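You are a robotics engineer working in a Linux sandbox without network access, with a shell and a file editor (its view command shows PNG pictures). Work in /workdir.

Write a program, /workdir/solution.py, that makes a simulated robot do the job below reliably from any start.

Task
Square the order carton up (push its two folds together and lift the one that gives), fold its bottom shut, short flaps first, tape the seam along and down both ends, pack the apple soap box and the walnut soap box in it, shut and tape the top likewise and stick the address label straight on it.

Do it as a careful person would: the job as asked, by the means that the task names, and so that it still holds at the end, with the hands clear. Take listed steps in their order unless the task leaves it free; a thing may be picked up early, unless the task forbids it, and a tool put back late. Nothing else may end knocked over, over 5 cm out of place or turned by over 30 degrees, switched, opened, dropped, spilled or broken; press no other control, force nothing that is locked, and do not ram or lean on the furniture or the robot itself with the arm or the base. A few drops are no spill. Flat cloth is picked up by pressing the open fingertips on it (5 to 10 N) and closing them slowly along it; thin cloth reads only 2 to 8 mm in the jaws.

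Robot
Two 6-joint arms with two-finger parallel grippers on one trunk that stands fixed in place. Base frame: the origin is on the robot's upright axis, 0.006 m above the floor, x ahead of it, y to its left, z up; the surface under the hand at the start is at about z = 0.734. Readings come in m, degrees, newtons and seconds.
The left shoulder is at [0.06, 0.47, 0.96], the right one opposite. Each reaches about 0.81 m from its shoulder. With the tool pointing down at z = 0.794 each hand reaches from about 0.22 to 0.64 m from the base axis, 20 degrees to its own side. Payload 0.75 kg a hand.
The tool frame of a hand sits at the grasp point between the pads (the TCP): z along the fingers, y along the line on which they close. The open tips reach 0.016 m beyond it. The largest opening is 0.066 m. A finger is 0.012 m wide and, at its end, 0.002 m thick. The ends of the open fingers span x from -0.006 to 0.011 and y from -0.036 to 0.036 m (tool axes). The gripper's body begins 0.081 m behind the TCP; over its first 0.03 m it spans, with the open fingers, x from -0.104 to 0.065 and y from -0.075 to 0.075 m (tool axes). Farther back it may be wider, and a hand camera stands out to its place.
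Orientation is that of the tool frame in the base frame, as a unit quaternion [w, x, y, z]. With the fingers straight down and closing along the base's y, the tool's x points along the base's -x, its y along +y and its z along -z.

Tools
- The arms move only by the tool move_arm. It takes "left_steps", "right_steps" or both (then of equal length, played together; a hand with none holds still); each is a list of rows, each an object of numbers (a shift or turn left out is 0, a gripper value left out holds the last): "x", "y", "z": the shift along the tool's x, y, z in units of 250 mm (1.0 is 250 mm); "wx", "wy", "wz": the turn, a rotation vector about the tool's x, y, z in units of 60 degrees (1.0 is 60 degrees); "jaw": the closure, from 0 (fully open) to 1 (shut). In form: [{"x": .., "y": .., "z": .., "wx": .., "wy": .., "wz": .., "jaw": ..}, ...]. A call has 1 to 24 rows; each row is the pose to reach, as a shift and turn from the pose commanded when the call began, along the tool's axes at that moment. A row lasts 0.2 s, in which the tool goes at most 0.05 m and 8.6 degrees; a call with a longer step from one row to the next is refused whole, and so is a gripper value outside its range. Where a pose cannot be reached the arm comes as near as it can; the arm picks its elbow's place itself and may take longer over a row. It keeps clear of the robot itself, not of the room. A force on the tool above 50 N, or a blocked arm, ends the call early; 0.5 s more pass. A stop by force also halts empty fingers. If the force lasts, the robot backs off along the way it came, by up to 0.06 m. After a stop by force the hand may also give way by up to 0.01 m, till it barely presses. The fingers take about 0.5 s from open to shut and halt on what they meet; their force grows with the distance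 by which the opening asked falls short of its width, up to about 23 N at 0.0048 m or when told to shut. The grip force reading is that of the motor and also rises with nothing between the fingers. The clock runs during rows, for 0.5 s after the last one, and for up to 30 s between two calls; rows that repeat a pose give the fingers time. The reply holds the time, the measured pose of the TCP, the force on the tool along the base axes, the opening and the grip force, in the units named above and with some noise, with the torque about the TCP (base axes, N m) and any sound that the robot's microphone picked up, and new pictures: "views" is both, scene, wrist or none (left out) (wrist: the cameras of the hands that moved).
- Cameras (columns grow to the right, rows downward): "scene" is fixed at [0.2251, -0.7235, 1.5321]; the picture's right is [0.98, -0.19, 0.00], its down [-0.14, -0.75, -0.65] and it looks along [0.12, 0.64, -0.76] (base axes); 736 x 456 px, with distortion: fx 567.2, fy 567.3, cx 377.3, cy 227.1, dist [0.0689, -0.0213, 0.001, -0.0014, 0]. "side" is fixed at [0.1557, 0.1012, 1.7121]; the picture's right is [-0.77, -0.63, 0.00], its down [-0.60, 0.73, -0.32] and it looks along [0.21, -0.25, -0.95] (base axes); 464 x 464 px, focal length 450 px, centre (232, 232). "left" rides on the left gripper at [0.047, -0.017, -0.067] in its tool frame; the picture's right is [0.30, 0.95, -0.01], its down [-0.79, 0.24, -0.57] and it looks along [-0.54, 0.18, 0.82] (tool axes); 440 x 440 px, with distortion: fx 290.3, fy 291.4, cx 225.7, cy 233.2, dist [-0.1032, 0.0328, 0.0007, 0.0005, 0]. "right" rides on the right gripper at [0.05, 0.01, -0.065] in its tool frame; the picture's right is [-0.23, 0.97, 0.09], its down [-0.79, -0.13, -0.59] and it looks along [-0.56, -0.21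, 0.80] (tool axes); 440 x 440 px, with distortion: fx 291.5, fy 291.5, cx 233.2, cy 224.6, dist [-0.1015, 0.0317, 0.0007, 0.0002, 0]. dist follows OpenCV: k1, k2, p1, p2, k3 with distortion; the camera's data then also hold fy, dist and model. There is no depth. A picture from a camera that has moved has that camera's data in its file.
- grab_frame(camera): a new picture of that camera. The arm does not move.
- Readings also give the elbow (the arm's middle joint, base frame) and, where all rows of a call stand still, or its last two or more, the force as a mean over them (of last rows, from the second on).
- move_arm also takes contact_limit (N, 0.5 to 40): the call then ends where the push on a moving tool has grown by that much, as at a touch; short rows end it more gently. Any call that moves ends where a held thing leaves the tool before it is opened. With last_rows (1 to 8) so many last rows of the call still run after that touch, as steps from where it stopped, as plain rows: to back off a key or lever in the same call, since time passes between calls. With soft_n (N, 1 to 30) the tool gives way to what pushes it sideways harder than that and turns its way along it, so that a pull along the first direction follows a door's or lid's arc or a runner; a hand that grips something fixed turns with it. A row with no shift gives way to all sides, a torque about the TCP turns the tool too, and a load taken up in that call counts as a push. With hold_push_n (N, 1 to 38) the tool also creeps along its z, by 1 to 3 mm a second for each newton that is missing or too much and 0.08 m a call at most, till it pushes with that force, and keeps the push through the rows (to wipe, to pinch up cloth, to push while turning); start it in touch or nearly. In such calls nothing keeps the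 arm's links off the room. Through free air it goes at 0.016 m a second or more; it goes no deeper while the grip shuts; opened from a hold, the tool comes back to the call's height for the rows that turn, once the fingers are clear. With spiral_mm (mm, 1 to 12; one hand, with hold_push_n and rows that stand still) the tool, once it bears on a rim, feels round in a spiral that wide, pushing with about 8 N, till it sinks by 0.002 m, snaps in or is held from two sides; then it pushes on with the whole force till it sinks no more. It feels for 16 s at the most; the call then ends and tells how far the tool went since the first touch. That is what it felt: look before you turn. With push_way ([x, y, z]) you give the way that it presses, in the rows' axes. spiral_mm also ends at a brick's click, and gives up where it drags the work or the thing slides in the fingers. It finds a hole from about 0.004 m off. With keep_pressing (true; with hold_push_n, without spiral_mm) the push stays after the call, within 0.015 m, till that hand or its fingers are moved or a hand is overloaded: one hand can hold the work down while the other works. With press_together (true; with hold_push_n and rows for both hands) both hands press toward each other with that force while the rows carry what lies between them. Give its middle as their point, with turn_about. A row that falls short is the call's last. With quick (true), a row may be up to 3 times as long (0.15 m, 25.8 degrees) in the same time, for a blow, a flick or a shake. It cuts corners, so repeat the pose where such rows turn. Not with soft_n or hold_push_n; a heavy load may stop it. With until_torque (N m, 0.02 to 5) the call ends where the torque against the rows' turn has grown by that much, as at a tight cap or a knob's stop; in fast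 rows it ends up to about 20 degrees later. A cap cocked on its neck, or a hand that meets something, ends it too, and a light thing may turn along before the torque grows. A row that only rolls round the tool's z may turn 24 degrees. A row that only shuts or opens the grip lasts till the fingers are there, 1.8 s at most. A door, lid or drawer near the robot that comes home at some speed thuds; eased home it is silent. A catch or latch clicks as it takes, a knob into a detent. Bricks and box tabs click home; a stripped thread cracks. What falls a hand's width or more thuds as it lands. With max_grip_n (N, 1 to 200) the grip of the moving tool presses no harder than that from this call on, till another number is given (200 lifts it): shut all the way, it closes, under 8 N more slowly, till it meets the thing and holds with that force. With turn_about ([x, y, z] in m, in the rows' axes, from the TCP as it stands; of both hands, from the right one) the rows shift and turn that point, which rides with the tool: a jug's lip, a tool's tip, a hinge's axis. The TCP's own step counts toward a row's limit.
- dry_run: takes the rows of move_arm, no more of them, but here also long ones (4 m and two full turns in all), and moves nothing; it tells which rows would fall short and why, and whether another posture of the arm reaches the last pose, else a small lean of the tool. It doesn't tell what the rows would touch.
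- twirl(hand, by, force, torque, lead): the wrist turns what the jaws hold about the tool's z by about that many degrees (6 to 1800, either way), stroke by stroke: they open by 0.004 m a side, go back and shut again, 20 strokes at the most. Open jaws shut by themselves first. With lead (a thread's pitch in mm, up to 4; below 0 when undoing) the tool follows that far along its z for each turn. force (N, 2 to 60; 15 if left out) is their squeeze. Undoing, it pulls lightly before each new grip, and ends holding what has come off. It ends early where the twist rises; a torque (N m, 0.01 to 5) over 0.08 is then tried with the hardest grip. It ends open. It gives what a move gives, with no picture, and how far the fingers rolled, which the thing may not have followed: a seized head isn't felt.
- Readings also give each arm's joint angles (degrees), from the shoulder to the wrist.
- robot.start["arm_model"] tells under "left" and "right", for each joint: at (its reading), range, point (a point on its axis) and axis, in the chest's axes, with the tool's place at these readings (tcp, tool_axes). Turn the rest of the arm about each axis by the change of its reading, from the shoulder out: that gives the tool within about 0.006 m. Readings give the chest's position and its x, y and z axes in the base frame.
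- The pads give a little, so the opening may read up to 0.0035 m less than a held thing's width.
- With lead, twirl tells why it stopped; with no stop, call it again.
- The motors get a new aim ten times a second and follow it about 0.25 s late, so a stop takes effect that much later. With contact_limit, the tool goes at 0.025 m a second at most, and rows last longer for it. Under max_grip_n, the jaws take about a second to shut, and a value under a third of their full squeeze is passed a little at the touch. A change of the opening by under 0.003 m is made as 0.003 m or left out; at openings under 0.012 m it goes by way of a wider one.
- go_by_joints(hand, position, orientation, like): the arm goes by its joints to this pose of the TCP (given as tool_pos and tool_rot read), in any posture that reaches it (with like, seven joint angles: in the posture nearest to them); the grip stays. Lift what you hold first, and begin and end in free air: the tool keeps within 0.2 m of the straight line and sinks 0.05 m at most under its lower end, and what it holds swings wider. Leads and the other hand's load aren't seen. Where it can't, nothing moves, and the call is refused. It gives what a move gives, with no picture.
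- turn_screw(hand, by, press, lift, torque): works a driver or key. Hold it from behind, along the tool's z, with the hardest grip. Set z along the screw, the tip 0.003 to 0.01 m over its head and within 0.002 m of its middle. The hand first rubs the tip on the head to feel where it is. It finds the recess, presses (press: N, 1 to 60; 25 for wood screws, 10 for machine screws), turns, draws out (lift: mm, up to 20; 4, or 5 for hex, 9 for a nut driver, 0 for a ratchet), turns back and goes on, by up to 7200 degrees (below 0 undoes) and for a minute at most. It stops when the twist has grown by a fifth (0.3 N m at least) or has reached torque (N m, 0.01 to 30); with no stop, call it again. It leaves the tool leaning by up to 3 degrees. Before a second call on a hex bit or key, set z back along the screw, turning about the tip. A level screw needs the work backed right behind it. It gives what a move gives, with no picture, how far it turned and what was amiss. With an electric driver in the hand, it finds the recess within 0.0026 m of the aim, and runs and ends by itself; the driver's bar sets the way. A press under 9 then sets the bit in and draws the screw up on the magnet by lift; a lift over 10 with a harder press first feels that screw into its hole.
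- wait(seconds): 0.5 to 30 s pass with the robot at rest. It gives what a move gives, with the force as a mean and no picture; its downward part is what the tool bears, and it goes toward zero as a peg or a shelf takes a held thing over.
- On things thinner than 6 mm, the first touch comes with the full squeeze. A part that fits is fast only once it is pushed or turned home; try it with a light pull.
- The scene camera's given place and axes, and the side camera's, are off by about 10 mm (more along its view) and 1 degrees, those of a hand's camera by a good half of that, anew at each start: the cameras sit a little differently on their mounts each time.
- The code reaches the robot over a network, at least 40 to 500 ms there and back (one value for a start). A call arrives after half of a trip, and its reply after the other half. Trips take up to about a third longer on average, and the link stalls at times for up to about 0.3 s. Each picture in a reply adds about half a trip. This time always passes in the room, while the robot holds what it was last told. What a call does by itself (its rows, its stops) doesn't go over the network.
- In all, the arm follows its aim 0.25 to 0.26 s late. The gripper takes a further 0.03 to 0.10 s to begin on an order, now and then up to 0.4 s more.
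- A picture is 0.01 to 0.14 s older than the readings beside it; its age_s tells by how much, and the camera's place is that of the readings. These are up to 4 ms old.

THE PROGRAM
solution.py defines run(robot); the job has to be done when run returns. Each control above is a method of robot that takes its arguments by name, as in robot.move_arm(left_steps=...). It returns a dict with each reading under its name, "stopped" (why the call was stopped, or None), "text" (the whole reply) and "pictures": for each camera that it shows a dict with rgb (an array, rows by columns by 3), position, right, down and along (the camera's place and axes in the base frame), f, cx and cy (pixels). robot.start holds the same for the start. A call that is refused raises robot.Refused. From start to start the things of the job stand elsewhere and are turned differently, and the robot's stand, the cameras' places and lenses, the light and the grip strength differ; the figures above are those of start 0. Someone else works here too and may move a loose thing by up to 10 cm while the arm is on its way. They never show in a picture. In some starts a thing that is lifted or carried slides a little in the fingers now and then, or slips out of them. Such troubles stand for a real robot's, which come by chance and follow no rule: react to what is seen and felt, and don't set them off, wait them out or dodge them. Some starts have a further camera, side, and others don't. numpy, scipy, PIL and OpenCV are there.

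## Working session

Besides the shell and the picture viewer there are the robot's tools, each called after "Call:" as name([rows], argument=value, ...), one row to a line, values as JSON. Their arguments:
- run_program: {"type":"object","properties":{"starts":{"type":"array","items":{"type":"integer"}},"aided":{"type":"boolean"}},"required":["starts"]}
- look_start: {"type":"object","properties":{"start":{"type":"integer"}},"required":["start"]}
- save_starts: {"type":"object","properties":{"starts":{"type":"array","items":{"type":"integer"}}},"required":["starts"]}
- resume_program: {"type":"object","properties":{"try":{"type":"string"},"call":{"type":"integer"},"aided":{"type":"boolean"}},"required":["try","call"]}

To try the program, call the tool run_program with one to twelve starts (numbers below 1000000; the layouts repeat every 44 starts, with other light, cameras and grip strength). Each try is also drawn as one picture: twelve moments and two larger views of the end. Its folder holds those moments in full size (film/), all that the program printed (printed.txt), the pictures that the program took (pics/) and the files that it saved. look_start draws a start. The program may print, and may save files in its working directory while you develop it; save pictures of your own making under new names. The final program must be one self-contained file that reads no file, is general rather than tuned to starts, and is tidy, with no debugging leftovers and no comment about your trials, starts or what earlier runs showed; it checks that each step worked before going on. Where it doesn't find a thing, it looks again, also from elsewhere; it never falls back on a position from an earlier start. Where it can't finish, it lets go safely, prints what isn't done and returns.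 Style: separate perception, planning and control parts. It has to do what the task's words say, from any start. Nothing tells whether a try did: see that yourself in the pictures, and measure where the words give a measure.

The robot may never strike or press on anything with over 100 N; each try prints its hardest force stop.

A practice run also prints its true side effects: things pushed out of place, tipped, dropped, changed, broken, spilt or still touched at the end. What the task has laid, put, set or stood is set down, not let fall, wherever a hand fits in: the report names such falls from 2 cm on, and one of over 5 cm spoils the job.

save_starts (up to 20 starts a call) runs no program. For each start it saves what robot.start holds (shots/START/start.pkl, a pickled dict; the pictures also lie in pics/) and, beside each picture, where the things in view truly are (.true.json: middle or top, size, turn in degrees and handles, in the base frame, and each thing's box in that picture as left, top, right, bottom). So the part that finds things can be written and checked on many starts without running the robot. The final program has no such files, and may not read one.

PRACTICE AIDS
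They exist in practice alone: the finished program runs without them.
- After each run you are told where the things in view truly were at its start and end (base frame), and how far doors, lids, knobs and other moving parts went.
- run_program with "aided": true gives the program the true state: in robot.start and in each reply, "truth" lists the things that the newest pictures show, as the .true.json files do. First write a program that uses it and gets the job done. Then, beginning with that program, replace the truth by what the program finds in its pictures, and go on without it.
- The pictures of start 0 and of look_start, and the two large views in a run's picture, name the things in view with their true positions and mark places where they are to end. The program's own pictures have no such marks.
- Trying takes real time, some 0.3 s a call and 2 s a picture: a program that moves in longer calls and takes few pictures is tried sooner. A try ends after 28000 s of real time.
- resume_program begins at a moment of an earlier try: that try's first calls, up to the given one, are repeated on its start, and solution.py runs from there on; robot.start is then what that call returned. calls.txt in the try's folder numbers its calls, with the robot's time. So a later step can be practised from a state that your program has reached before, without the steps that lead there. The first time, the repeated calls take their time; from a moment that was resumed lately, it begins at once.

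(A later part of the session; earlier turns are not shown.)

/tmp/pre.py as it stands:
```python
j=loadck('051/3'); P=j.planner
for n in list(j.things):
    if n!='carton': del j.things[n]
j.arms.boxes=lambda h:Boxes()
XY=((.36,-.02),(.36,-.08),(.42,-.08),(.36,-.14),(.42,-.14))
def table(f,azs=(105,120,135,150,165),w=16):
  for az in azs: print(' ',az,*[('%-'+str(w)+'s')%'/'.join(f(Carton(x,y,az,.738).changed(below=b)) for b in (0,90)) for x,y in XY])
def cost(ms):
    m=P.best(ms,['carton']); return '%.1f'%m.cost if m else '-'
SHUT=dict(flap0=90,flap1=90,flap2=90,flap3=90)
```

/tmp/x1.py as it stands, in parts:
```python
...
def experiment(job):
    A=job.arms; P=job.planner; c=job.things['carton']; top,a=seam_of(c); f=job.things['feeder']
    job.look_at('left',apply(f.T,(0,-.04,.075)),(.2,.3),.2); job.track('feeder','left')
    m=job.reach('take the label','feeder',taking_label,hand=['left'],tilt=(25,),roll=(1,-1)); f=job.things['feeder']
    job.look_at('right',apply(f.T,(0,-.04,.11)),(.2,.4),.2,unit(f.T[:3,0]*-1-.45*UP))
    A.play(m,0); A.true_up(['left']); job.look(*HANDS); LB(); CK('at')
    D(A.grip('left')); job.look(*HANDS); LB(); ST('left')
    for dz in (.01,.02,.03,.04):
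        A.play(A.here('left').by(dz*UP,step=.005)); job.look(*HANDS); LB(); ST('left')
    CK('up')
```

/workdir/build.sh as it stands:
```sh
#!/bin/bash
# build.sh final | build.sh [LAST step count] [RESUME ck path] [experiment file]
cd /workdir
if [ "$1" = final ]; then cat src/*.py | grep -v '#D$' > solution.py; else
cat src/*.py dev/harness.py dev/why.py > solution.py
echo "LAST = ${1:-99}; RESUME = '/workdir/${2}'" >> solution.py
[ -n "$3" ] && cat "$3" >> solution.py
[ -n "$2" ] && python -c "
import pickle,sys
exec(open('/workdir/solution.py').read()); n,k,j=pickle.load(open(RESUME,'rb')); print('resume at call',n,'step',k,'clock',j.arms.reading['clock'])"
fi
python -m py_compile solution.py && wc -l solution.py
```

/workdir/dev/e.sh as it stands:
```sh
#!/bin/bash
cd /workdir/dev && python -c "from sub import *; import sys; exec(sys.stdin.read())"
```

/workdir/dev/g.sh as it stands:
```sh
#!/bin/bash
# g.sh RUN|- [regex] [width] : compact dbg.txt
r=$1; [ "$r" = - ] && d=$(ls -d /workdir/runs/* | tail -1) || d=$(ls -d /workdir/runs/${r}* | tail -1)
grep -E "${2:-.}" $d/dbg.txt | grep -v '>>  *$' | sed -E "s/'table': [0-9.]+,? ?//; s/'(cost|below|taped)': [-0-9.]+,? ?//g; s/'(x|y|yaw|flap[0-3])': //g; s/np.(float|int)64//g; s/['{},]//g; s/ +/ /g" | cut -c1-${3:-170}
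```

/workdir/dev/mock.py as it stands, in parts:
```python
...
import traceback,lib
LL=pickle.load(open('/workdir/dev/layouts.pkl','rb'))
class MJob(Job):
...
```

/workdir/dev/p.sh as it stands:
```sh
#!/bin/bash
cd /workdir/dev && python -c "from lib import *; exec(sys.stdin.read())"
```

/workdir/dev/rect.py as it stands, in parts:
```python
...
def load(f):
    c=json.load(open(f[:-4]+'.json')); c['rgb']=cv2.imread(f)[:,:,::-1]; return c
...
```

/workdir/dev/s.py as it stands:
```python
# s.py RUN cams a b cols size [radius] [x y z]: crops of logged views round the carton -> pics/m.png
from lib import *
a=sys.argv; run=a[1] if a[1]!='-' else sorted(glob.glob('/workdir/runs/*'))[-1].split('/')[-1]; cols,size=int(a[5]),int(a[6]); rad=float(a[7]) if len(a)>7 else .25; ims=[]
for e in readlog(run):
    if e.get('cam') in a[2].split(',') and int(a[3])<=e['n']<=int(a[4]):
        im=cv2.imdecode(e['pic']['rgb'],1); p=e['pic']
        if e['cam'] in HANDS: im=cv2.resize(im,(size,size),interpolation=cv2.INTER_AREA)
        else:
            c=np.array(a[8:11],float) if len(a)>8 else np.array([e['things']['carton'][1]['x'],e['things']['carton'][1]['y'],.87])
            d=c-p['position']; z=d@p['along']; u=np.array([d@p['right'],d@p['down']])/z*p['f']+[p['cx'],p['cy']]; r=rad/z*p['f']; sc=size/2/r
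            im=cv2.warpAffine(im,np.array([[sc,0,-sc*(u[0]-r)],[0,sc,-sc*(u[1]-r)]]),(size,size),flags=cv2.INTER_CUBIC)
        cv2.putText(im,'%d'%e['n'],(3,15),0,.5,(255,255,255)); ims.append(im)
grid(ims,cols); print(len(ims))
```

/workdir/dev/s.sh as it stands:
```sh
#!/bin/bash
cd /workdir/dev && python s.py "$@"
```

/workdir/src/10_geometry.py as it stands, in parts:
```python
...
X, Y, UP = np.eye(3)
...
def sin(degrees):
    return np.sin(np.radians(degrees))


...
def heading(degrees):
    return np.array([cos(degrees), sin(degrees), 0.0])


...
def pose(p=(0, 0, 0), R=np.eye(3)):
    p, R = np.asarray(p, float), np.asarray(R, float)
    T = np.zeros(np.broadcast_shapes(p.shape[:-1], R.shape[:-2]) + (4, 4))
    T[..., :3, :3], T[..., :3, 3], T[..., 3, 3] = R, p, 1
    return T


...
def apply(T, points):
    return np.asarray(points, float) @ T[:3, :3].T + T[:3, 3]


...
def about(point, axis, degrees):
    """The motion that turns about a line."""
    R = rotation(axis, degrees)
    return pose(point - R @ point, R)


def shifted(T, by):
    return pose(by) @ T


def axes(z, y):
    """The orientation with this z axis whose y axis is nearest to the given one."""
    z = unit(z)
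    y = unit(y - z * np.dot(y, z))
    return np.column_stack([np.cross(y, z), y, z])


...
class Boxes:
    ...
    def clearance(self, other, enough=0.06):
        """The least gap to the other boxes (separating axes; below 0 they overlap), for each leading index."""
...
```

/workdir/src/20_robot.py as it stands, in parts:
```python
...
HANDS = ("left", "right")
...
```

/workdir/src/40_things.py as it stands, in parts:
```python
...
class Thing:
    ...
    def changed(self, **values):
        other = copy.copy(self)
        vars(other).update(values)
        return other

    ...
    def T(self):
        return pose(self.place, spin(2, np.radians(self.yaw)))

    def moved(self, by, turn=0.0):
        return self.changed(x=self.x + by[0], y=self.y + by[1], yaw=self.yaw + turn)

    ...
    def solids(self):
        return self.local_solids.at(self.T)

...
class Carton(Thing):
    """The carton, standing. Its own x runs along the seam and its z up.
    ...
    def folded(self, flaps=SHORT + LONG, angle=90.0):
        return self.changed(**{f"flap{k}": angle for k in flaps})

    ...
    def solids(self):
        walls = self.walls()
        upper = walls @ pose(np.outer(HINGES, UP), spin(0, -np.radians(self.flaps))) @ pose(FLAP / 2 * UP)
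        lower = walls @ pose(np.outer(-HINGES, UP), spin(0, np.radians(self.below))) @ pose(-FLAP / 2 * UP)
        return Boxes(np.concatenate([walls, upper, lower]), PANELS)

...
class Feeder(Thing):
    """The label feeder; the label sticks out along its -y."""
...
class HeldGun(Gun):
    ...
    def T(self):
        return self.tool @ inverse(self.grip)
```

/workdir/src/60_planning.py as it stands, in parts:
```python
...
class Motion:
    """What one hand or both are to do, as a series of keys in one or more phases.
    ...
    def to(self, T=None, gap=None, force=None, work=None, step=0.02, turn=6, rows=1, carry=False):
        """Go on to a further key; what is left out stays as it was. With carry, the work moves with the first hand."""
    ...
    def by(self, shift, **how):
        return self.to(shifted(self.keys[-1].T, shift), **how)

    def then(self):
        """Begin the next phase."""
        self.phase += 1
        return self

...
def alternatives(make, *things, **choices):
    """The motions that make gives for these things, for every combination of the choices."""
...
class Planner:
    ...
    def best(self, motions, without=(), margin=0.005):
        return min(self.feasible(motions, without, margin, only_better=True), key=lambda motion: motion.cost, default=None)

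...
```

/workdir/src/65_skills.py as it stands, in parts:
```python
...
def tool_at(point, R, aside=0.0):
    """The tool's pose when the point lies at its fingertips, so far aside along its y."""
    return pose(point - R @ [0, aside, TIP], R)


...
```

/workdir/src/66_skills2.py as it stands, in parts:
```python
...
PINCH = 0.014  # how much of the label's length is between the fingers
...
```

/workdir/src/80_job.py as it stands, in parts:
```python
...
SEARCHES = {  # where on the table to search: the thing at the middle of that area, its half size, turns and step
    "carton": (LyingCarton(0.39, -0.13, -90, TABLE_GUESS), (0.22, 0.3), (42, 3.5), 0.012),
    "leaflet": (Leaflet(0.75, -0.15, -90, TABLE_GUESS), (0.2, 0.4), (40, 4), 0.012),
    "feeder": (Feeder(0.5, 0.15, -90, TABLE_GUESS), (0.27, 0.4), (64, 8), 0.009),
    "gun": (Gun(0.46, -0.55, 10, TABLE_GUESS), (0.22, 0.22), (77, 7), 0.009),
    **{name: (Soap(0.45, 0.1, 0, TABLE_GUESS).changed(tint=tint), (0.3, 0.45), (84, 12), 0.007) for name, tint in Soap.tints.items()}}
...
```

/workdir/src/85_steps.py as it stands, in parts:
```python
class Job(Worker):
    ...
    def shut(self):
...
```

```bash
cd /workdir && dev/e.sh <<'EOF'
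cut(66,'def taking_label(','def flipped','''def label_grip(swing, roll):
    """The tool's pose on the label, in a frame at the pinched end whose y runs along the label and whose z is its face."""
    return tool_at((0.03 * sin(swing), PINCH - 0.004 * abs(sin(swing)), 0), axes(heading(90 + swing), roll * UP))


def taking_label(feeder, hand, bend, swing, roll):
    """The fingers come round the label's free end, which they bend up as they shut. Phases: in; up."""
    front = pose((0, Feeder.label_front, Feeder.top + 0.001))
    pinch = feeder.T @ about(apply(front, (PINCH + 0.002) * Y), X, -bend) @ front @ label_grip(swing, roll)
    motion = Motion(hand, shifted(pinch, -0.025 * feeder.T[:3, 1]), 0.04, feeder.solids()[:1], cost=0.03 * bend + 0.01 * abs(swing))
    return motion.to(pinch, step=0.006).then().by(0.1 * UP, gap=0, step=0.006)


''')
EOF
cat dev/mock_more.py; dev/p.sh <<'EOF'
exec(open('/tmp/pre.py').read())
LL=pickle.load(open('/workdir/dev/layouts.pkl','rb'))
for s in range(40):
    for n in ('feeder','leaflet'): j.things[n]=SEARCHES[n][0].changed(**dict(zip(('x','y','yaw','table'),LL[s][n])))
    f=j.things['feeder']; c=Carton(.42,-.095,138,f.table).changed(below=90).folded()
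    while c.solids().clearance(f.solids())<.03: c=c.moved((-.002,-.005))
    j.things['carton']=c
    print(s,'%.2f %.2f %.0f'%(f.x,f.y,f.yaw),'%.2f'%c.y,*[' '.join(''.join('#' if P.best(alternatives(taking_label,f,hand=[h],bend=[b],swing=[w],roll=(1,-1)),['feeder']) else '.' for w in (-75,-50,-25,0,25,50)) for b in (20,35,50,65))+' |' for h in HANDS[:1]])
EOF
```

```text
Arms.pose=Arms.target
def _grip(s,hand,force=200):
    s.follow({hand: [(s.goal[hand], 0.0, s.force[hand])] * 6}); return .022 if force==200 and hand=='right' else .053 if force<20 else .001
Arms.grip=_grip
lib.with_flaps_found=lambda c,f,v:c
lib.follow=lambda t,v,wide:t
MJob.measure_gun=lambda s:s.look_at("left", apply(s.held.changed(tool=s.arms.pose("right")).T, Gun.roll), (0.27, 0.34), 0.15, unit(-seam_of(s.things["carton"])[1] - 0.6 * s.held.changed(tool=s.arms.pose("right")).T[:3, 2] - 0.7 * UP))
MJob.views=[]
lib.STEP=[0]
0 0.47 0.04 -102 -0.15 ####.. ####.. ##.#.. #####. |
1 0.61 -0.01 -75 -0.11 #..... #..... #..... ##.... |
2 0.56 0.14 -124 -0.10 ###### ###### ###### ###### |
3 0.56 0.15 -75 -0.10 ###... ####.. ####.. ####.. |
4 0.57 0.14 -69 -0.10 ###... ###... ####.. ####.. |
5 0.47 0.16 -87 -0.10 #####. #####. #####. #####. |
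6 0.54 0.10 -94 -0.10 ###... ####.. ##.#.. ####.. |
7 0.53 0.08 -55 -0.10 #..... #..... ...... ...... |
8 0.66 0.17 -87 -0.10 #####. #####. #####. ####.. |
9 0.54 0.07 -118 -0.10 ####.. ####.. ####.. #####. |
10 0.53 0.08 -114 -0.10 ####.. ####.. ####.. #####. |
11 0.49 0.25 -86 -0.10 ###### ###### ##.##. ###### |
12 0.63 0.04 -81 -0.10 ##.... ###... ###... ###... |
13 0.61 0.27 -97 -0.10 ###### ###### ###### ###### |
14 0.58 -0.00 -83 -0.12 ##.... ##.... ##.... ###... |
15 0.48 0.18 -95 -0.10 ###### #####. ##.##. ###### |
16 0.56 0.05 -100 -0.10 ###... ####.. ##.#.. ####.. |
17 0.61 0.08 -94 -0.10 ###... ####.. ##.#.. ####.. |
18 0.49 0.08 -66 -0.12 ###... ###... ###... ###... |
19 0.51 0.12 -99 -0.10 ####.. ####.. ##.#.. #####. |
20 0.55 0.07 -111 -0.10 ####.. ####.. ####.. #####. |
21 0.61 0.05 -86 -0.10 ##.... ###... ###... ###... |
22 0.58 0.18 -93 -0.10 #####. #####. ###### #####. |
23 0.58 0.07 -93 -0.10 ###... ####.. ####.. ####.. |
24 0.60 0.06 -106 -0.10 ####.. ####.. ####.. ####.. |
25 0.56 0.14 -97 -0.10 #####. #####. #####. #####. |
26 0.57 0.15 -81 -0.10 ####.. ####.. ####.. ####.. |
27 0.53 0.14 -88 -0.10 ####.. ####.. ##.#.. #####. |
28 0.66 0.11 -115 -0.10 .####. .####. .####. .####. |
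29 0.56 0.13 -85 -0.10 ####.. ####.. ####.. #####. |
30 0.62 0.10 -89 -0.10 ####.. ####.. ##.#.. ####.. |
31 0.53 0.15 -67 -0.10 ###... ####.. ####.. ####.. |
32 0.43 0.24 -60 -0.10 ....#. ...##. ..###. .####. |
33 0.67 0.10 -86 -0.10 ####.. ####.. ####.. ###... |
34 0.55 0.11 -94 -0.10 ####.. ####.. ##.#.. #####. |
35 0.52 0.16 -108 -0.10 ###### ###### ###### ###### |
36 0.61 0.18 -89 -0.10 #####. #####. ##.##. #####. |
37 0.53 0.26 -81 -0.10 #####. ###### ##.### ###### |
38 0.61 0.18 -104 -0.10 ###### ###### ###### ###### |
39 0.60 0.10 -89 -0.10 ###... ####.. ####.. ####.. |
```

```bash
cd /workdir && sed -i "s/hand=\['left'\],tilt=(25,),roll=(1,-1)/hand=['left'],bend=(20,25),swing=[-50],roll=(1,-1)/" /tmp/x1.py && ./build.sh 11 runs/062_start3/ck_11.pkl /tmp/x1.py
```

```text
resume at call 726 step 11 clock 976.4
2323 solution.py
```

Call:
resume_program(try="062_start3", call=726, aided=true)

```text
start 3: the program ran to its end; ended at 1009 s after 47 calls; force stops 0; side effects: order label is still touched; picture: runs/065_start3/film.png
truly, at the start (base frame, m): order carton middle [0.403, -0.085, 0.739], turned -82.0 degrees; apple soap box middle [0.366, 0.352, 0.752], turned -157.0 degrees; order carton inside top [0.359, -0.091, 0.816], turned -82.0 degrees; walnut soap box middle [0.364, 0.217, 0.752], turned 119.0 degrees; address label middle [0.533, 0.14, 0.813], turned -75.0 degrees; order carton left bottom flap middle [0.314, -0.062, 0.746], turned to 0.0 degrees (shut 90.0, open 0.0); order carton left wall middle [0.398, -0.05, 0.746], turned to 2.0 degrees (shut 90.0, open 0.0); order carton front bottom flap middle [0.316, -0.098, 0.739], turned to 0.0 degrees (shut 90.0, open 0.0); order carton left top flap middle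 [0.482, -0.038, 0.746], turned to 0.0 degrees (shut 90.0, open 0.0); order carton front top flap middle [0.491, -0.072, 0.739], turned to 0.0 degrees (shut 90.0, open 0.0); order carton back bottom flap middle [0.337, -0.246, 0.748], turned to 0.0 degrees (shut 90.0, open 0.0); order carton back wall middle [0.425, -0.233, 0.748], turned to 178.0 degrees (shut 90.0, open 0.0); label feeder middle [0.558, 0.146, 0.775], turned -75.0 degrees; order carton right bottom flap middle [0.346, -0.28, 0.742], turned to -0.0 degrees (shut 90.0, open 0.0); order carton right wall middle [0.43, -0.268, 0.742], turned to 2.0 degrees (shut 90.0, open 0.0); order carton back top flap middle [0.513, -0.22, 0.748], turned to 0.0 degrees (shut 90.0, open 0.0)
truly, at the end (base frame, m): order carton middle [0.468, -0.035, 0.79], turned -41.0 degrees; address label middle [0.52, 0.137, 0.884], turned -79.0 degrees; order carton back top flap middle [0.396, -0.126, 0.84], turned to 90.4 degrees (shut 90.0, open 0.0); order carton front top flap middle [0.443, -0.063, 0.84], turned to 90.4 degrees (shut 90.0, open 0.0); order carton right top flap middle [0.474, -0.144, 0.835], turned to 92.5 degrees (shut 90.0, open 0.0); order carton left top flap middle [0.365, -0.045, 0.835], turned to 92.7 degrees (shut 90.0, open 0.0); label feeder middle [0.558, 0.146, 0.775], turned -75.0 degrees; order carton back wall middle [0.371, -0.154, 0.79], turned to 92.5 degrees (shut 90.0, open 0.0); order carton right wall middle [0.503, -0.169, 0.79], turned to 87.5 degrees (shut 90.0, open 0.0); order carton left wall middle [0.335, -0.021, 0.79], turned to 87.5 degrees (shut 90.0, open 0.0); carton leaflet middle [0.831, -0.133, 0.87], turned -80.0 degrees; red tape gun middle [0.524, -0.51, 0.766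], turned 10.0 degrees
truly, parts that move: order carton left bottom flap turns from 90 (shut) to 0 (open) degrees: 0 at the start, 0 to 0 on the way, 0 at the end; order carton left wall turns from 90 (shut) to 0 (open) degrees: 2 at the start, 2 to 87.5 on the way, 87.5 at the end; order carton front bottom flap turns from 90 (shut) to 0 (open) degrees: 0 at the start, 0 to 0 on the way, 0 at the end; order carton left top flap turns from 90 (shut) to 0 (open) degrees: 0 at the start, 0 to 92.7 on the way, 92.7 at the end; order carton front top flap turns from 90 (shut) to 0 (open) degrees: 0 at the start, 0 to 90.4 on the way, 90.4 at the end; order carton back bottom flap turns from 90 (shut) to 0 (open) degrees: 0 at the start, 0 to 0 on the way, 0 at the end; order carton back wall turns from 90 (shut) to 0 (open) degrees: 178 at the start, 92.5 to 178 on the way, 92.5 at the end; order carton right bottom flap turns from 90 (shut) to 0 (open) degrees: -0 at the start, -0 to -0 on the way, -0 at the end
clock 1008 calls 773 cpu 2
```

```bash
cd /workdir && dev/g.sh - . 200; dev/s.sh - left,right 738 9999 4 440
```

```text
731 981s see feeder 0.558 0.146 -74.9 agr [(0.75 167) (0.84 91) (0.59 93)] res 1.00 err [-0. 0. 1.] 0.1
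731 981s take the label hand: left bend: 25 swing: -50 roll: -1 1.47
735 985s see feeder 0.557 0.148 -75.0 agr [(0.79 162) (0.76 119) (0.53 94)] res 1.00 err [-1. 2. 1.] -0.0
748 996s label [0.533 0.14 0.813] [0.076 0.114 0.0] -75.0 0 [0.812 0.813] True
748 996s CK at
749 999s 0.0
753 999s label [0.534 0.14 0.82] [0.076 0.114 0.0] -75.0 0 [0.812 0.828] True
753 999s l [0.473 0.161 0.827] err [2. 2. 7.] 1deg F [0.5 -1.3 -0.1] gap 0.0
758 1000s label [0.534 0.14 0.823] [0.076 0.114 0.0] -75.0 7 [0.812 0.833] True
758 1000s l [0.473 0.161 0.832] err [2. 1. 1.] 1deg F [4.4 -2.7 -6.8] gap 0.0
763 1003s label [0.53 0.138 0.833] [0.076 0.114 0.0] -76.0 21 [0.812 0.853] True
763 1003s l [0.471 0.161 0.851] err [0. 1. 0.] 0deg F [2.6 -2.1 -6.2] gap 0.0
768 1005s label [0.523 0.137 0.847] [0.076 0.114 0.0] -79.0 37 [0.812 0.881] True
768 1005s l [0.471 0.16 0.88 ] err [-0. 0. -0.] 0deg F [3.2 -2.4 -5.2] gap 0.0
773 1008s label [0.52 0.137 0.884] [0.076 0.114 0.0] -79.0 40 [0.847 0.92] True
773 1008s l [0.47 0.16 0.919] err [-1. 0. -2.] 0deg F [1.3 -1.2 -4.6] gap 0.0
773 1008s CK up
13
```

View /workdir/pics/m.png

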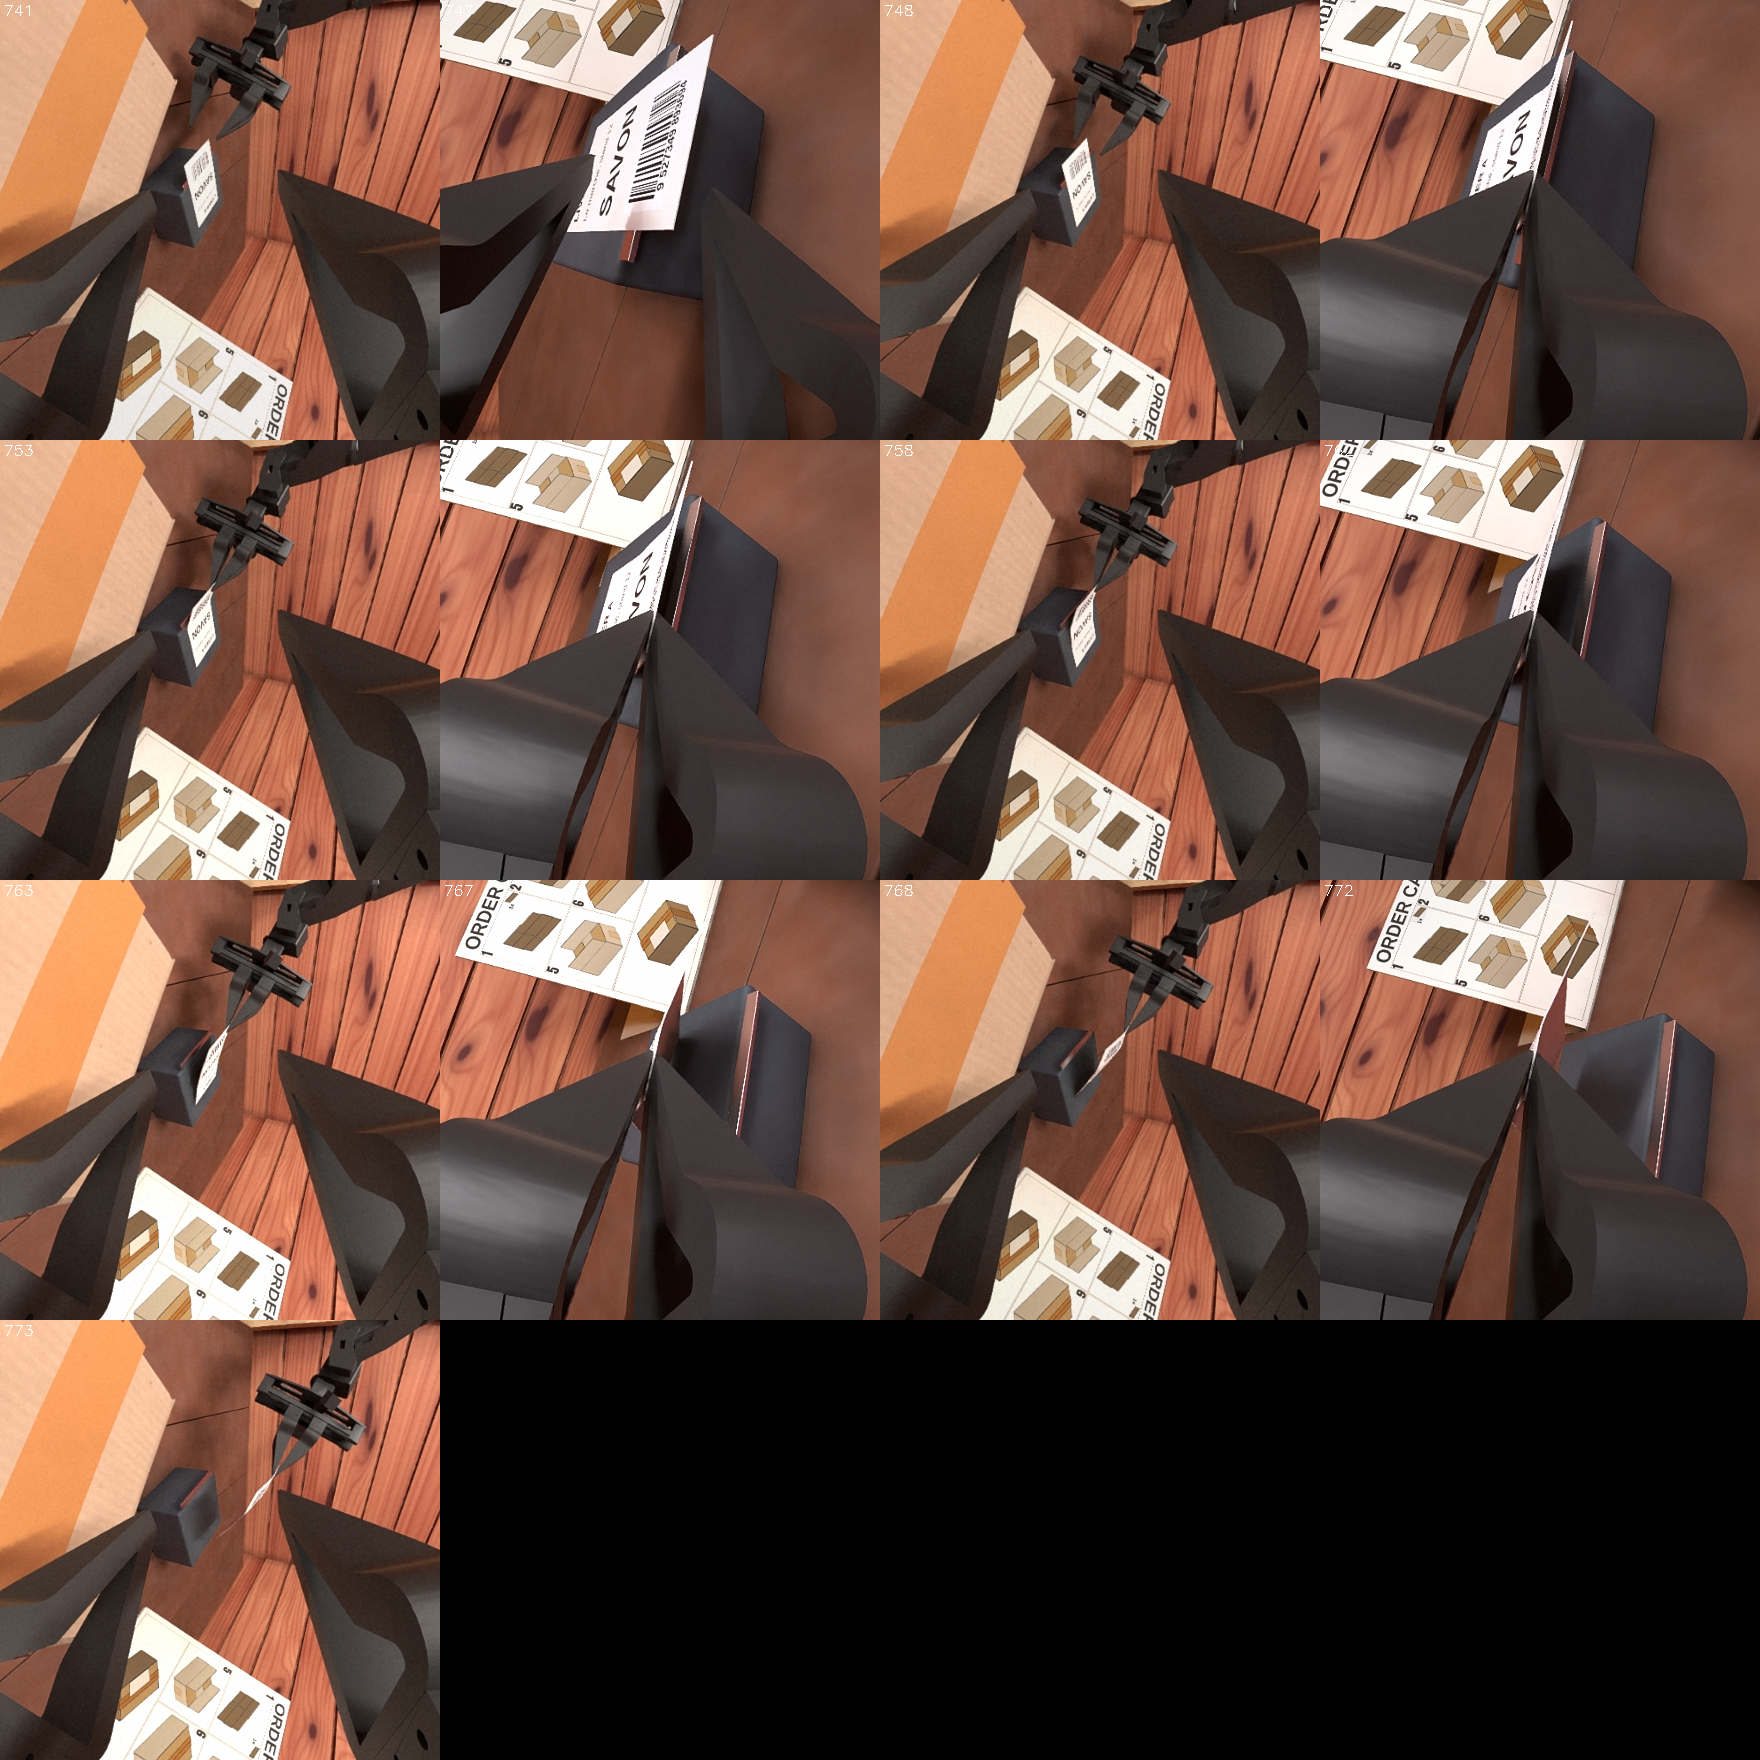

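```bash
cd /workdir; cat src/30_vision.py src/50_perception.py
```

```text
# ======================================================================================
# Perception: pictures, and fitting the outlines of known things to their edges
# ======================================================================================

DIRECTIONS = 12  # edges are sorted into so many directions


class Outline:
    """Points on the edges of a thing, with the edge's direction and the normals of the two faces that meet there."""

    def __init__(self, points, along, faces):
        self.points = np.asarray(points, float)
        self.along = np.broadcast_to(along, self.points.shape)
        self.faces = np.broadcast_to(faces, (len(self.points), 2, 3))

    @classmethod
    def line(cls, a, b, count, faces=(UP, UP)):
        a, b = np.asarray(a, float), np.asarray(b, float)
        return cls(a + np.outer((np.arange(count) + 0.5) / count, b - a), unit(b - a), faces)

    @classmethod
    def circle(cls, centre, radius, count, start=0, stop=360):
        turns = spin(2, np.radians(start + (stop - start) * (np.arange(count) + 0.5) / count))
        return cls(centre + radius * turns[..., 0], turns[..., 1], (UP, UP))

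    @classmethod
    def polygon(cls, corners, spacing, face=UP):
        corners = np.asarray(corners, float)
        return cls.joined([cls.line(a, b, int(np.linalg.norm(b - a) / spacing + 0.53), (face, face))
                           for a, b in zip(corners, np.roll(corners, -1, 0))])

    @classmethod
    def box(cls, half, spacing):
        lines, E = [], np.eye(3)
        for i, j, k in ((0, 1, 2), (1, 2, 0), (2, 0, 1)):
            for s, t in ((1, 1), (1, -1), (-1, 1), (-1, -1)):
                middle = (s * E[j] + t * E[k]) * half
                lines.append(cls.line(middle - E[i] * half, middle + E[i] * half, int(2 * half[i] / spacing), (s * E[j], t * E[k])))
        return cls.joined(lines)

    @classmethod
    def joined(cls, parts):
        return cls(*(np.concatenate([getattr(p, name) for p in parts]) for name in ("points", "along", "faces")))

    def at(self, T):
        return Outline(apply(T, self.points), self.along @ T[:3, :3].T, self.faces @ T[:3, :3].T)

    def __getitem__(self, which):
        return Outline(self.points[which], self.along[which], self.faces[which])


def hidden(points, eye, solids):
    """Which points lie behind one of the boxes."""
    R, centre = solids.T[:, :3, :3], solids.T[:, None, :3, 3]
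    start, ray = (eye - centre) @ R, (points - eye) @ R + 1e-12
    half = np.maximum(solids.half[:, None] - 0.0004, 1e-4) * np.sign(ray)
    enter, leave = ((-half - start) / ray).max(2), ((half - start) / ray).min(2)
    return ((enter < leave) & (enter < 1) & (leave > 0)).any(0)


class View:
    """An undistorted picture with its camera. T is where the camera truly is, as far as known."""

    def __init__(self, name, picture, joints, gaps):
        self.name, self.joints, self.gaps = name, joints, gaps
        self.focal = np.array([picture["f"], picture.get("fy", picture["f"])], float)
        self.centre = np.array([picture["cx"], picture["cy"]], float)
        R = Rotation.from_matrix(np.column_stack([picture["right"], picture["down"], picture["along"]])).as_matrix()
        self.given = self.T = pose(picture["position"], R)
        rgb = np.ascontiguousarray(picture["rgb"], np.uint8)
        self.size = np.array(rgb.shape[1::-1])
        K = np.array([[self.focal[0], 0, self.centre[0]], [0, self.focal[1], self.centre[1]], [0, 0, 1]])
        source = cv2.initUndistortRectifyMap(K, np.asarray(picture.get("dist", np.zeros(5)), float), None, K,
                                             rgb.shape[1::-1], cv2.CV_32FC2)[0]
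        self.rgb = cv2.remap(rgb, source, None, cv2.INTER_CUBIC, borderMode=cv2.BORDER_REPLICATE)
        self.inside = ndimage.binary_erosion(((source >= 0) & (source <= self.size - 1)).all(2), iterations=3)
        self.clear = self.inside
        self.tone = np.log(cv2.GaussianBlur(self.rgb.astype(np.float32), (0, 0), 0.7) + 30)
        self.slopes = [cv2.Scharr(self.tone, -1, dx, 1 - dx, scale=1 / 32) for dx in (1, 0)]
        self._distances, self._tints = None, {}

    @property
    def eye(self):
        return self.T[:3, 3]

    def pixels(self, seen):
        return self.centre + self.focal * seen[..., :2] / np.maximum(seen[..., 2:], 1e-4)

    def project(self, points):
        return self.pixels((points - self.eye) @ self.T[:3, :3])

    def on_level(self, pixels, z):
        """Where the rays through these pixels meet the level plane at height z."""
        flat = (np.asarray(pixels, float) - self.centre) / self.focal
        rays = flat @ self.T[:3, :2].T + self.T[:3, 2]
        return self.eye + rays * (z - self.eye[2]) / np.minimum(rays[..., 2:], -1e-3)

    def index(self, pixels):
        whole = np.clip(pixels + 0.5, 0, self.size - 1).astype(int)
        return whole[..., 1], whole[..., 0]

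    def cover(self, hulls):
        """Leave out the parts of the picture that these convex bodies (given by their corners) fill."""
        covered = np.zeros(self.inside.shape, np.uint8)
        for corners in (hulls - self.eye) @ self.T[:3, :3]:
            front, behind = corners[corners[:, 2] > 0.01], corners[corners[:, 2] <= 0.01]
            cuts = [a + (b - a) * (a[2] - 0.01) / (a[2] - b[2]) for a in front for b in behind]
            if len(front):
                cv2.fillConvexPoly(covered, cv2.convexHull(self.pixels(np.vstack([front, *cuts])).astype(np.int32)), 1)
        self.clear = self.inside & (covered == 0)

    def sees(self, outline, solids):
        sight = unit(self.eye - outline.points)
        facing = ((outline.faces * sight[:, None]).sum(2) > 0.08).any(1)
        return facing & ~hidden(outline.points, self.eye, solids) & (abs((sight * outline.along).sum(1)) < 0.95)

    def normals(self, outline):
        """Where an outline's points are in the picture, and the directions across it."""
        at = self.project(outline.points)
        return at, unit(self.project(outline.points + 1e-4 * outline.along) - at + 1e-12) @ [[0, 1], [-1, 0]]

    @property
    def distances(self):
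        """For faint and for strong edges of each direction: how far each pixel is from one."""
        if self._distances is None:
            dx, dy = self.slopes
            angle = 0.5 * np.arctan2(2 * cv2.blur((dx * dy).sum(2), (3, 3)), cv2.blur((dx * dx - dy * dy).sum(2), (3, 3)))
            grain = np.median(np.hypot(dx, dy).max(2))
            self._distances = np.empty((2, DIRECTIONS) + angle.shape, np.float16)
            for k, least in enumerate((max(0.018, 2.5 * grain), max(0.05, 5 * grain))):
                edges = cv2.Canny((dx * 4000).astype(np.int16), (dy * 4000).astype(np.int16),
                                  float(3000 * least), float(5000 * least), L2gradient=True) > 0
                for d in range(DIRECTIONS):
                    alike = edges & (abs(np.sin(angle - d * np.pi / DIRECTIONS)) < 0.27)
                    self._distances[k, d] = np.minimum(cv2.distanceTransform((~alike).astype(np.uint8), cv2.DIST_L2, 3), 99)
        return self._distances

    def support(self, at, normals, reach):
        """How well an edge within reach (pixels) bears out each point, from 0 to 1, and whether it is in sight."""
        rows, columns = self.index(at)
        direction = np.round(np.arctan2(normals[..., 1], normals[..., 0]) * DIRECTIONS / np.pi).astype(int) % DIRECTIONS
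        off = self.distances[:, direction, rows, columns].astype(np.float32) / reach
        clear = self.clear[rows, columns]
        return np.maximum(1 - off * off, 0).mean(0) * clear, clear

    def likeness(self, points, tint):
        """How well the colour at each point fits the tint, from 0 to 1, and whether it is in sight.

        A tint gives ranges for log(green / red), log(blue / green) and log(green).
        """
        if tint not in self._tints:
            red, green, blue = np.log(cv2.GaussianBlur(self.rgb.astype(np.float32), (0, 0), 1) + 15).transpose(2, 0, 1)
            beyond = [np.maximum(low - value, value - high) for value, (low, high) in zip((green - red, blue - green, green), tint)]
            self._tints[tint] = np.clip(0.8 - np.max(beyond, 0) / 0.12, 0, 1).astype(np.float16)
        at = self.index(self.project(points))
        return self._tints[tint][at] * self.clear[at], self.clear[at]

    def sample(self, image, at):
        values = cv2.remap(image, np.clip(at, -9, 9999).reshape(len(at), -1, 2).astype(np.float32), None, cv2.INTER_LINEAR)
        return values.reshape(at.shape[:-1] + image.shape[2:])

    def match(self, at, normals, reach):
        """For each point, the likeliest edge on its normal: where it is, and a weight."""
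        offsets = np.arange(-np.ceil(2 * reach) - 1, np.ceil(2 * reach) + 2)
        probe = at[:, None] + offsets[:, None] * normals[:, None]
        aside = normals[:, None, ::-1] * [1.2, -1.2]
        dx, dy = (sum(self.sample(slope, probe + k * aside) for k in (-1, 0, 1)) / 3 for slope in self.slopes)
        nx, ny = normals.T[:, :, None, None]
        across = np.sqrt(((dx * nx + dy * ny) ** 2).mean(2))
        strength = np.maximum(across - 1.5 * np.sqrt(((dx * ny - dy * nx) ** 2).mean(2)), 0)[:, 1:-1]
        before, here, after = across[:, :-2], across[:, 1:-1], across[:, 2:]
        place = offsets[1:-1] + 0.5 * (after - before) / np.maximum(2 * here - before - after, 1e-6)
        weight = (here >= before) * (here > after) * strength ** 2 / (strength ** 2 + 0.03 ** 2)
        best = np.arange(len(at)), (weight * np.exp(-0.5 * (place / reach) ** 2)).argmax(1)
        found = at + np.clip(place[best], -99, 99)[:, None] * normals
        return found, weight[best] * self.clear[self.index(at)] * ~claimed(at, normals, found)


def claimed(at, normals, found):
    """Which found edges lie clearly nearer to another, parallel line of the outline than to the one that sought them."""
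    tangents = normals[:, ::-1] * [1, -1]
    across = abs(found @ normals.T - (at * normals).sum(1))
    along = abs(found @ tangents.T - (at * tangents).sum(1))
    return ((abs(normals @ normals.T) > 0.98) & (along < 7) & (across < np.diag(across)[:, None] - 0.6)).any(1)


def settle(arrange, x, views, reaches, steady=0.25):
    """Fit parameters to the edges in the views, by Gauss-Newton steps with fresh matches and a narrowing search.

    x is scaled so that its prior is a unit normal distribution. arrange(x) gives an outline, the boxes that may hide
    it and the pose of each view's camera. Each camera may besides be turned a little, by about steady degrees.
    """
    turns = np.zeros((len(views), 3))

    def seen(x):
        outline, solids, cameras = arrange(x)
        return outline, solids, np.array(cameras) @ pose(R=Rotation.from_rotvec(np.radians(steady) * turns).as_matrix())

    for reach in reaches:
        outline, solids, cameras = seen(x)
        nudged = [seen(x + nudge) for nudge in 1e-4 * np.eye(len(x))]
        normal, gradient = np.eye(len(x) + turns.size), np.concatenate([x, turns.ravel()])
        for k, view in enumerate(views):
            view.T = cameras[k]
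            shown = np.nonzero(view.sees(outline, solids) & view.clear[view.index(view.project(outline.points))])[0]
            if not len(shown):
                continue
            at, normals = view.normals(outline[shown])
            found, weight = view.match(at, normals, reach)
            local = (outline.points[shown] - view.eye) @ view.T[:3, :3]
            moved = [(o.points[shown] - T[k, :3, 3]) @ T[k, :3, :3] for o, _, T in nudged]
            moved += [local - 1e-4 * np.radians(steady) * np.cross(axis, local) for axis in np.eye(3)]
            J = ((view.pixels(np.array(moved)) - at) * normals).sum(2) / 1e-4
            miss = ((at - found) * normals).sum(1)
            weight = weight / (1 + (miss / (0.8 * reach)) ** 2) ** 2
            columns = np.r_[:len(x), len(x) + 3 * k:len(x) + 3 * k + 3]
            normal[np.ix_(columns, columns)] += (J * weight) @ J.T
            gradient[columns] += J @ (weight * miss)
        step = np.linalg.solve(normal, gradient)
        x, turns = x - step[:len(x)], turns - step[len(x):].reshape(-1, 3)
    for view, camera in zip(views, arrange(x)[2]):
        view.T = camera
    return x


# ======================================================================================
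# Perception: finding things, and calibrating arms and cameras on them
# ======================================================================================

CHANCE = 0.35  # the support that an outline gets from edges that have nothing to do with it


def spread(half, step):
    count = int(half / step + 0.5)
    return np.arange(-count, count + 1) * step


def agreement(thing, views, reach=2.0, part=slice(None)):
    """How well the views bear the thing's outline out (0 to 1), and how many of its points are in sight."""
    outline, solids, support, count = thing.outline()[part], thing.solids(), 0.0, 0
    for view in views:
        borne, clear = view.support(*view.normals(outline[view.sees(outline, solids)]), reach)
        support, count = support + borne.sum(), count + clear.sum()
    return support / max(count, 1), count


def evidence(thing, views, reach=2.0, part=slice(None)):
    share, count = agreement(thing, views, reach, part)
    return (share - 0.2) * count


def resemblance(thing, views):
    """How much of the thing shows its tint in the views, from 0 to 1."""
    alike, clear = np.sum([view.likeness(thing.patches(), thing.tint) for view in views], (0, 2))
    return alike / max(clear, 1)


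def scan(variants, views, half, step, keep=4):
    """Slide each variant of a thing over the table, half (x, y) to either side; gives the best distinct finds."""
    everywhere = np.stack(np.meshgrid(spread(half[0], step), spread(half[1], step), [0.0]), -1).reshape(-1, 1, 3)
    finds = []
    for thing in variants:
        outline, solids, patches = thing.outline(), thing.solids(), thing.patches()
        colour = 0
        for view in views:
            alike, clear = view.likeness(patches[::len(patches) // 40 + 1] + everywhere, thing.tint)
            colour = colour + (alike - CHANCE * clear).mean(1)
        likely = np.argsort(-colour)[:400]
        shifts, score = everywhere[likely], 0.6 * colour[likely]
        for view in views:
            shown = outline[view.sees(outline, solids)]
            shown = shown[::len(shown.points) // 130 + 1]
            points = (shown.points + shifts).astype(np.float32)
            at = view.project(points)
            normals = (view.project(points + 1e-3 * shown.along) - at)[..., ::-1] * [-1, 1]
            support, clear = view.support(at, normals, 1.5 + step * view.focal[0] / np.linalg.norm(view.eye - thing.place))
            score += (support - CHANCE * clear).sum(1) / max(len(shown.points), 1)
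        for _ in range(keep):
            shift = shifts[score.argmax(), 0]
            finds.append((score.max(), thing.moved(shift)))
            score[np.linalg.norm(shifts[:, 0] - shift, axis=1) < 1.5 * step] = -9
    best = []
    for _, thing in sorted(finds, key=lambda find: -find[0]):
        if len(best) < keep and all(apart(thing, other) > 1.3 * step for other in best):
            best.append(thing)
    return best


def apart(thing, other):
    """How far two states of a thing are from each other, at the most."""
    return np.linalg.norm(thing.solids().corners() - other.solids().corners(), axis=-1).max()


def refine(thing, views, reaches=(5, 3, 2, 1.3, 1), **doubts):
    """Fit the thing's place, and further values that are named with their doubt, to the views."""
    doubts = {"x": 0.01, "y": 0.01, "yaw": 5, **doubts}
    cameras = [view.T for view in views]

    def moved(x):
        return thing.changed(**{name: getattr(thing, name) + doubt * step for (name, doubt), step in zip(doubts.items(), x)})

    return moved(settle(lambda x: (moved(x).outline(), moved(x).solids(), cameras), np.zeros(len(doubts)), views, reaches))


def locate(variants, views, half, step, keep=4, **doubts):
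    """The best fit, starting from what a scan finds and from the middle variant."""
    return max((refine(thing, views, **doubts) for thing in [variants[len(variants) // 2], *scan(variants, views, half, step, keep)]),
               key=lambda thing: evidence(thing, views) * (0.2 + resemblance(thing, views)))


def turned(thing, half, step):
    return [thing.changed(yaw=thing.yaw + by) for by in spread(half, step)]


def follow(thing, views, wide):
    """Find a thing again close to where it is expected, or in a wide area round that."""
    half, step, turns = (0.14, 0.009, (42, 6)) if wide else (0.02, 0.005, (6, 3))
    if isinstance(thing, Soap) and wide:
        turns = 84, 12
    if not isinstance(thing, Carton) or thing.corner < 5:
        return locate(turned(thing, *turns), views, (half, half), step, 3)
    corners = np.clip(thing.corner + spread(0 if thing.taped or thing.below else 36 if wide else 12, 6), 2, 135)
    variants = [variant.changed(corner=corner) for variant in turned(thing, *turns) for corner in corners]
    return locate(variants, views, (half, half), step, 3, corner=5, **{f"flap{k}": 4 for k in range(4) if not thing.taped})


def with_flaps_found(carton, flaps, views):
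    """The carton with these flaps at the angles that the views show, whatever was expected."""
    for k in flaps:
        carton = max((carton.folded([k], angle) for angle in np.arange(-10.0, 125, 2.5)),
                     key=lambda other: evidence(other, views) - 0.1 * abs(other.flaps - carton.flaps).sum())
    return carton


def convincing(thing, views):
    share, count = agreement(thing, views)
    return share > 0.47 and count > 35 and resemblance(thing, views) > 0.3


def table_edge(things, views):
    """The table's near edge, as a frame whose x points onto the table: the line at which the table's colour begins."""
    solids, table = sum((thing.solids() for thing in things), Boxes()).grown(0.006), things[0].table
    xs, ys, best = np.arange(0.12, 0.45, 0.005), np.arange(-0.55, 0.38, 0.015), (-1, None)
    points = np.stack(np.meshgrid(xs, ys, [table]), -1).reshape(-1, 3)
    seen, alike = 0, 0
    for view in views:
        at = view.index(view.project(points))
        shown, hue = view.clear[at] & ~hidden(points, view.eye, solids), view.tone[at] @ [1, -1, 0]
        usual = hue[shown & (points[:, 0] > 0.36)]
        if len(usual) > 50:
            seen, alike = seen + shown, alike + shown * (hue > 0.6 * np.median(usual))
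    wood = ((alike > 0.7 * seen) | hidden(points, points.mean(0) + 9 * UP, solids)).reshape(len(ys), len(xs))
    for turn in spread(12, 1):
        profile = np.mean([np.interp(xs - y * sin(turn), xs, row) for y, row in zip(ys, wood)], 0)
        rise = ndimage.gaussian_filter1d(profile, 2, order=1)
        if rise.max() > best[0]:
            best = rise.max(), pose((xs[rise.argmax()], 0, table), rotation(UP, turn))
    return best[1]


class Calibration:
    """What the readings get wrong: each arm's base and joint zeros, and how each camera sits."""

    ARM = np.r_[[0.006] * 3, [0.008] * 3, np.radians([1.2, 1, 1, 4, 2.5, 4])]
    HAND_CAMERA = np.r_[0.004, 0.004, 0.007, [0.008] * 3]
    FIXED_CAMERA = np.r_[0.008, 0.008, 0.015, [0.015] * 3]

    def __init__(self, cameras):
        self.cameras = list(cameras)
        self.arms = {hand: Arm(hand) for hand in HANDS}
        self.adopt(np.zeros(24 + 6 * len(self.cameras)))

    def adopt(self, x):
        self.x = x
        for arm, errors in zip(self.arms.values(), x[:24].reshape(2, 12) * self.ARM):
            arm.base, arm.offsets = pose(arm.shoulder) @ untwist(errors[:6]), errors[6:]
        doubts = [self.HAND_CAMERA if name in HANDS else self.FIXED_CAMERA for name in self.cameras]
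        self.mounts = dict(zip(self.cameras, untwist(x[24:].reshape(-1, 6) * doubts)))

    def true_poses(self, views):
        poses = np.array([view.given @ self.mounts[view.name] for view in views])
        for hand, arm in self.arms.items():
            own = [k for k, view in enumerate(views) if view.name == hand]
            if own:
                q = np.array([views[k].joints[hand] for k in own])
                poses[own] = arm.forward(q) @ inverse(Arm(hand).forward(q)) @ poses[own]
        return poses

    def prepare(self, view, margin=0.008):
        """Put a view's camera where it truly is, and leave the robot out of its picture."""
        view.T = self.true_poses([view])[0]
        hulls = [STAND.grown(0.004).corners()]
        for hand, arm in self.arms.items():
            q, gap = view.joints[hand], view.gaps[hand]
            own = hand == view.name
            hulls.append(apply(arm.forward(q), finger_wedges(gap)) if own else arm.boxes(q, gap).grown(margin).corners())
        view.cover(np.concatenate(hulls))
        return view

    def improve(self, things, views, reaches, steady=0.15):
        """Fit the errors, the table's height and the places of the things to the views, all together."""
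        count = len(self.x)

        def moved(x):
            steps = x[count + 1:].reshape(-1, 3) * (0.03, 0.03, 5)
            return [thing.changed(x=thing.x + dx, y=thing.y + dy, yaw=thing.yaw + turn, table=things[0].table + 0.03 * x[count])
                    for thing, (dx, dy, turn) in zip(things, steps)]

        def arrange(x):
            self.adopt(x[:count])
            now = moved(x)
            return Outline.joined([thing.outline() for thing in now]), sum((thing.solids() for thing in now), Boxes()), self.true_poses(views)

        return moved(settle(arrange, np.r_[self.x, np.zeros(1 + 3 * len(things))], views, reaches, steady))

    def rough(self, carton, views):
        """A first calibration, from fitting each view's camera to the flat carton on its own."""
        poses = [pose_over(carton, view) for view in views]
        weights = np.array([np.clip(evidence(carton, [view]) / 30, 0, 1) for view in views])
        marks = carton.outline().points[::40]

        def sights(cameras):
            return (marks - cameras[:, None, :3, 3]) @ cameras[:, :3, :3]

        wanted = sights(np.array(poses))

        def misfit(x):
            self.adopt(x[4:])
            cameras = pose(x[:3] * 0.02) @ about(carton.place, UP, x[3] * 2) @ self.true_poses(views)
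            off = (sights(cameras) - wanted).reshape(len(views), -1) / (0.004 * np.sqrt(len(marks)))
            size = (off * off).sum(1, keepdims=True) + 1e-9
            return np.r_[x, (2 * weights[:, None] * off * np.sqrt(6 * np.log1p(size / 6) / size)).ravel()]

        x = least_squares(misfit, np.zeros(4 + len(self.x))).x
        self.adopt(x[4:])
        place = carton.place - x[:3] * 0.02
        return carton.changed(x=place[0], y=place[1], table=place[2], yaw=carton.yaw - x[3] * 2)


def pose_over(thing, view):
    """Find a camera's pose from a thing in its picture, though its reading may be off by ten degrees."""
    outline, solids = thing.outline(), thing.solids()
    shown = outline[view.sees(outline, solids)][::3]
    span = 11 if view.name in HANDS else 2
    turns = np.stack(np.meshgrid(spread(span, 1), spread(span, 1), spread(span, 2.5)), -1).reshape(-1, 3)
    turns = Rotation.from_rotvec(np.radians(turns)).as_matrix()
    support, clear = view.support(view.pixels((shown.points - view.eye) @ view.T[:3, :3] @ turns), view.normals(shown)[1], 7)
    start = view.T @ pose(R=turns[(support - CHANCE * clear).sum(1).argmax()])
    settle(lambda x: (outline, solids, [start @ untwist(x * np.repeat([0.006, 0.03], 3))]), np.zeros(6), [view], (6, 4, 3, 2, 1.3, 1))
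    return view.T
```

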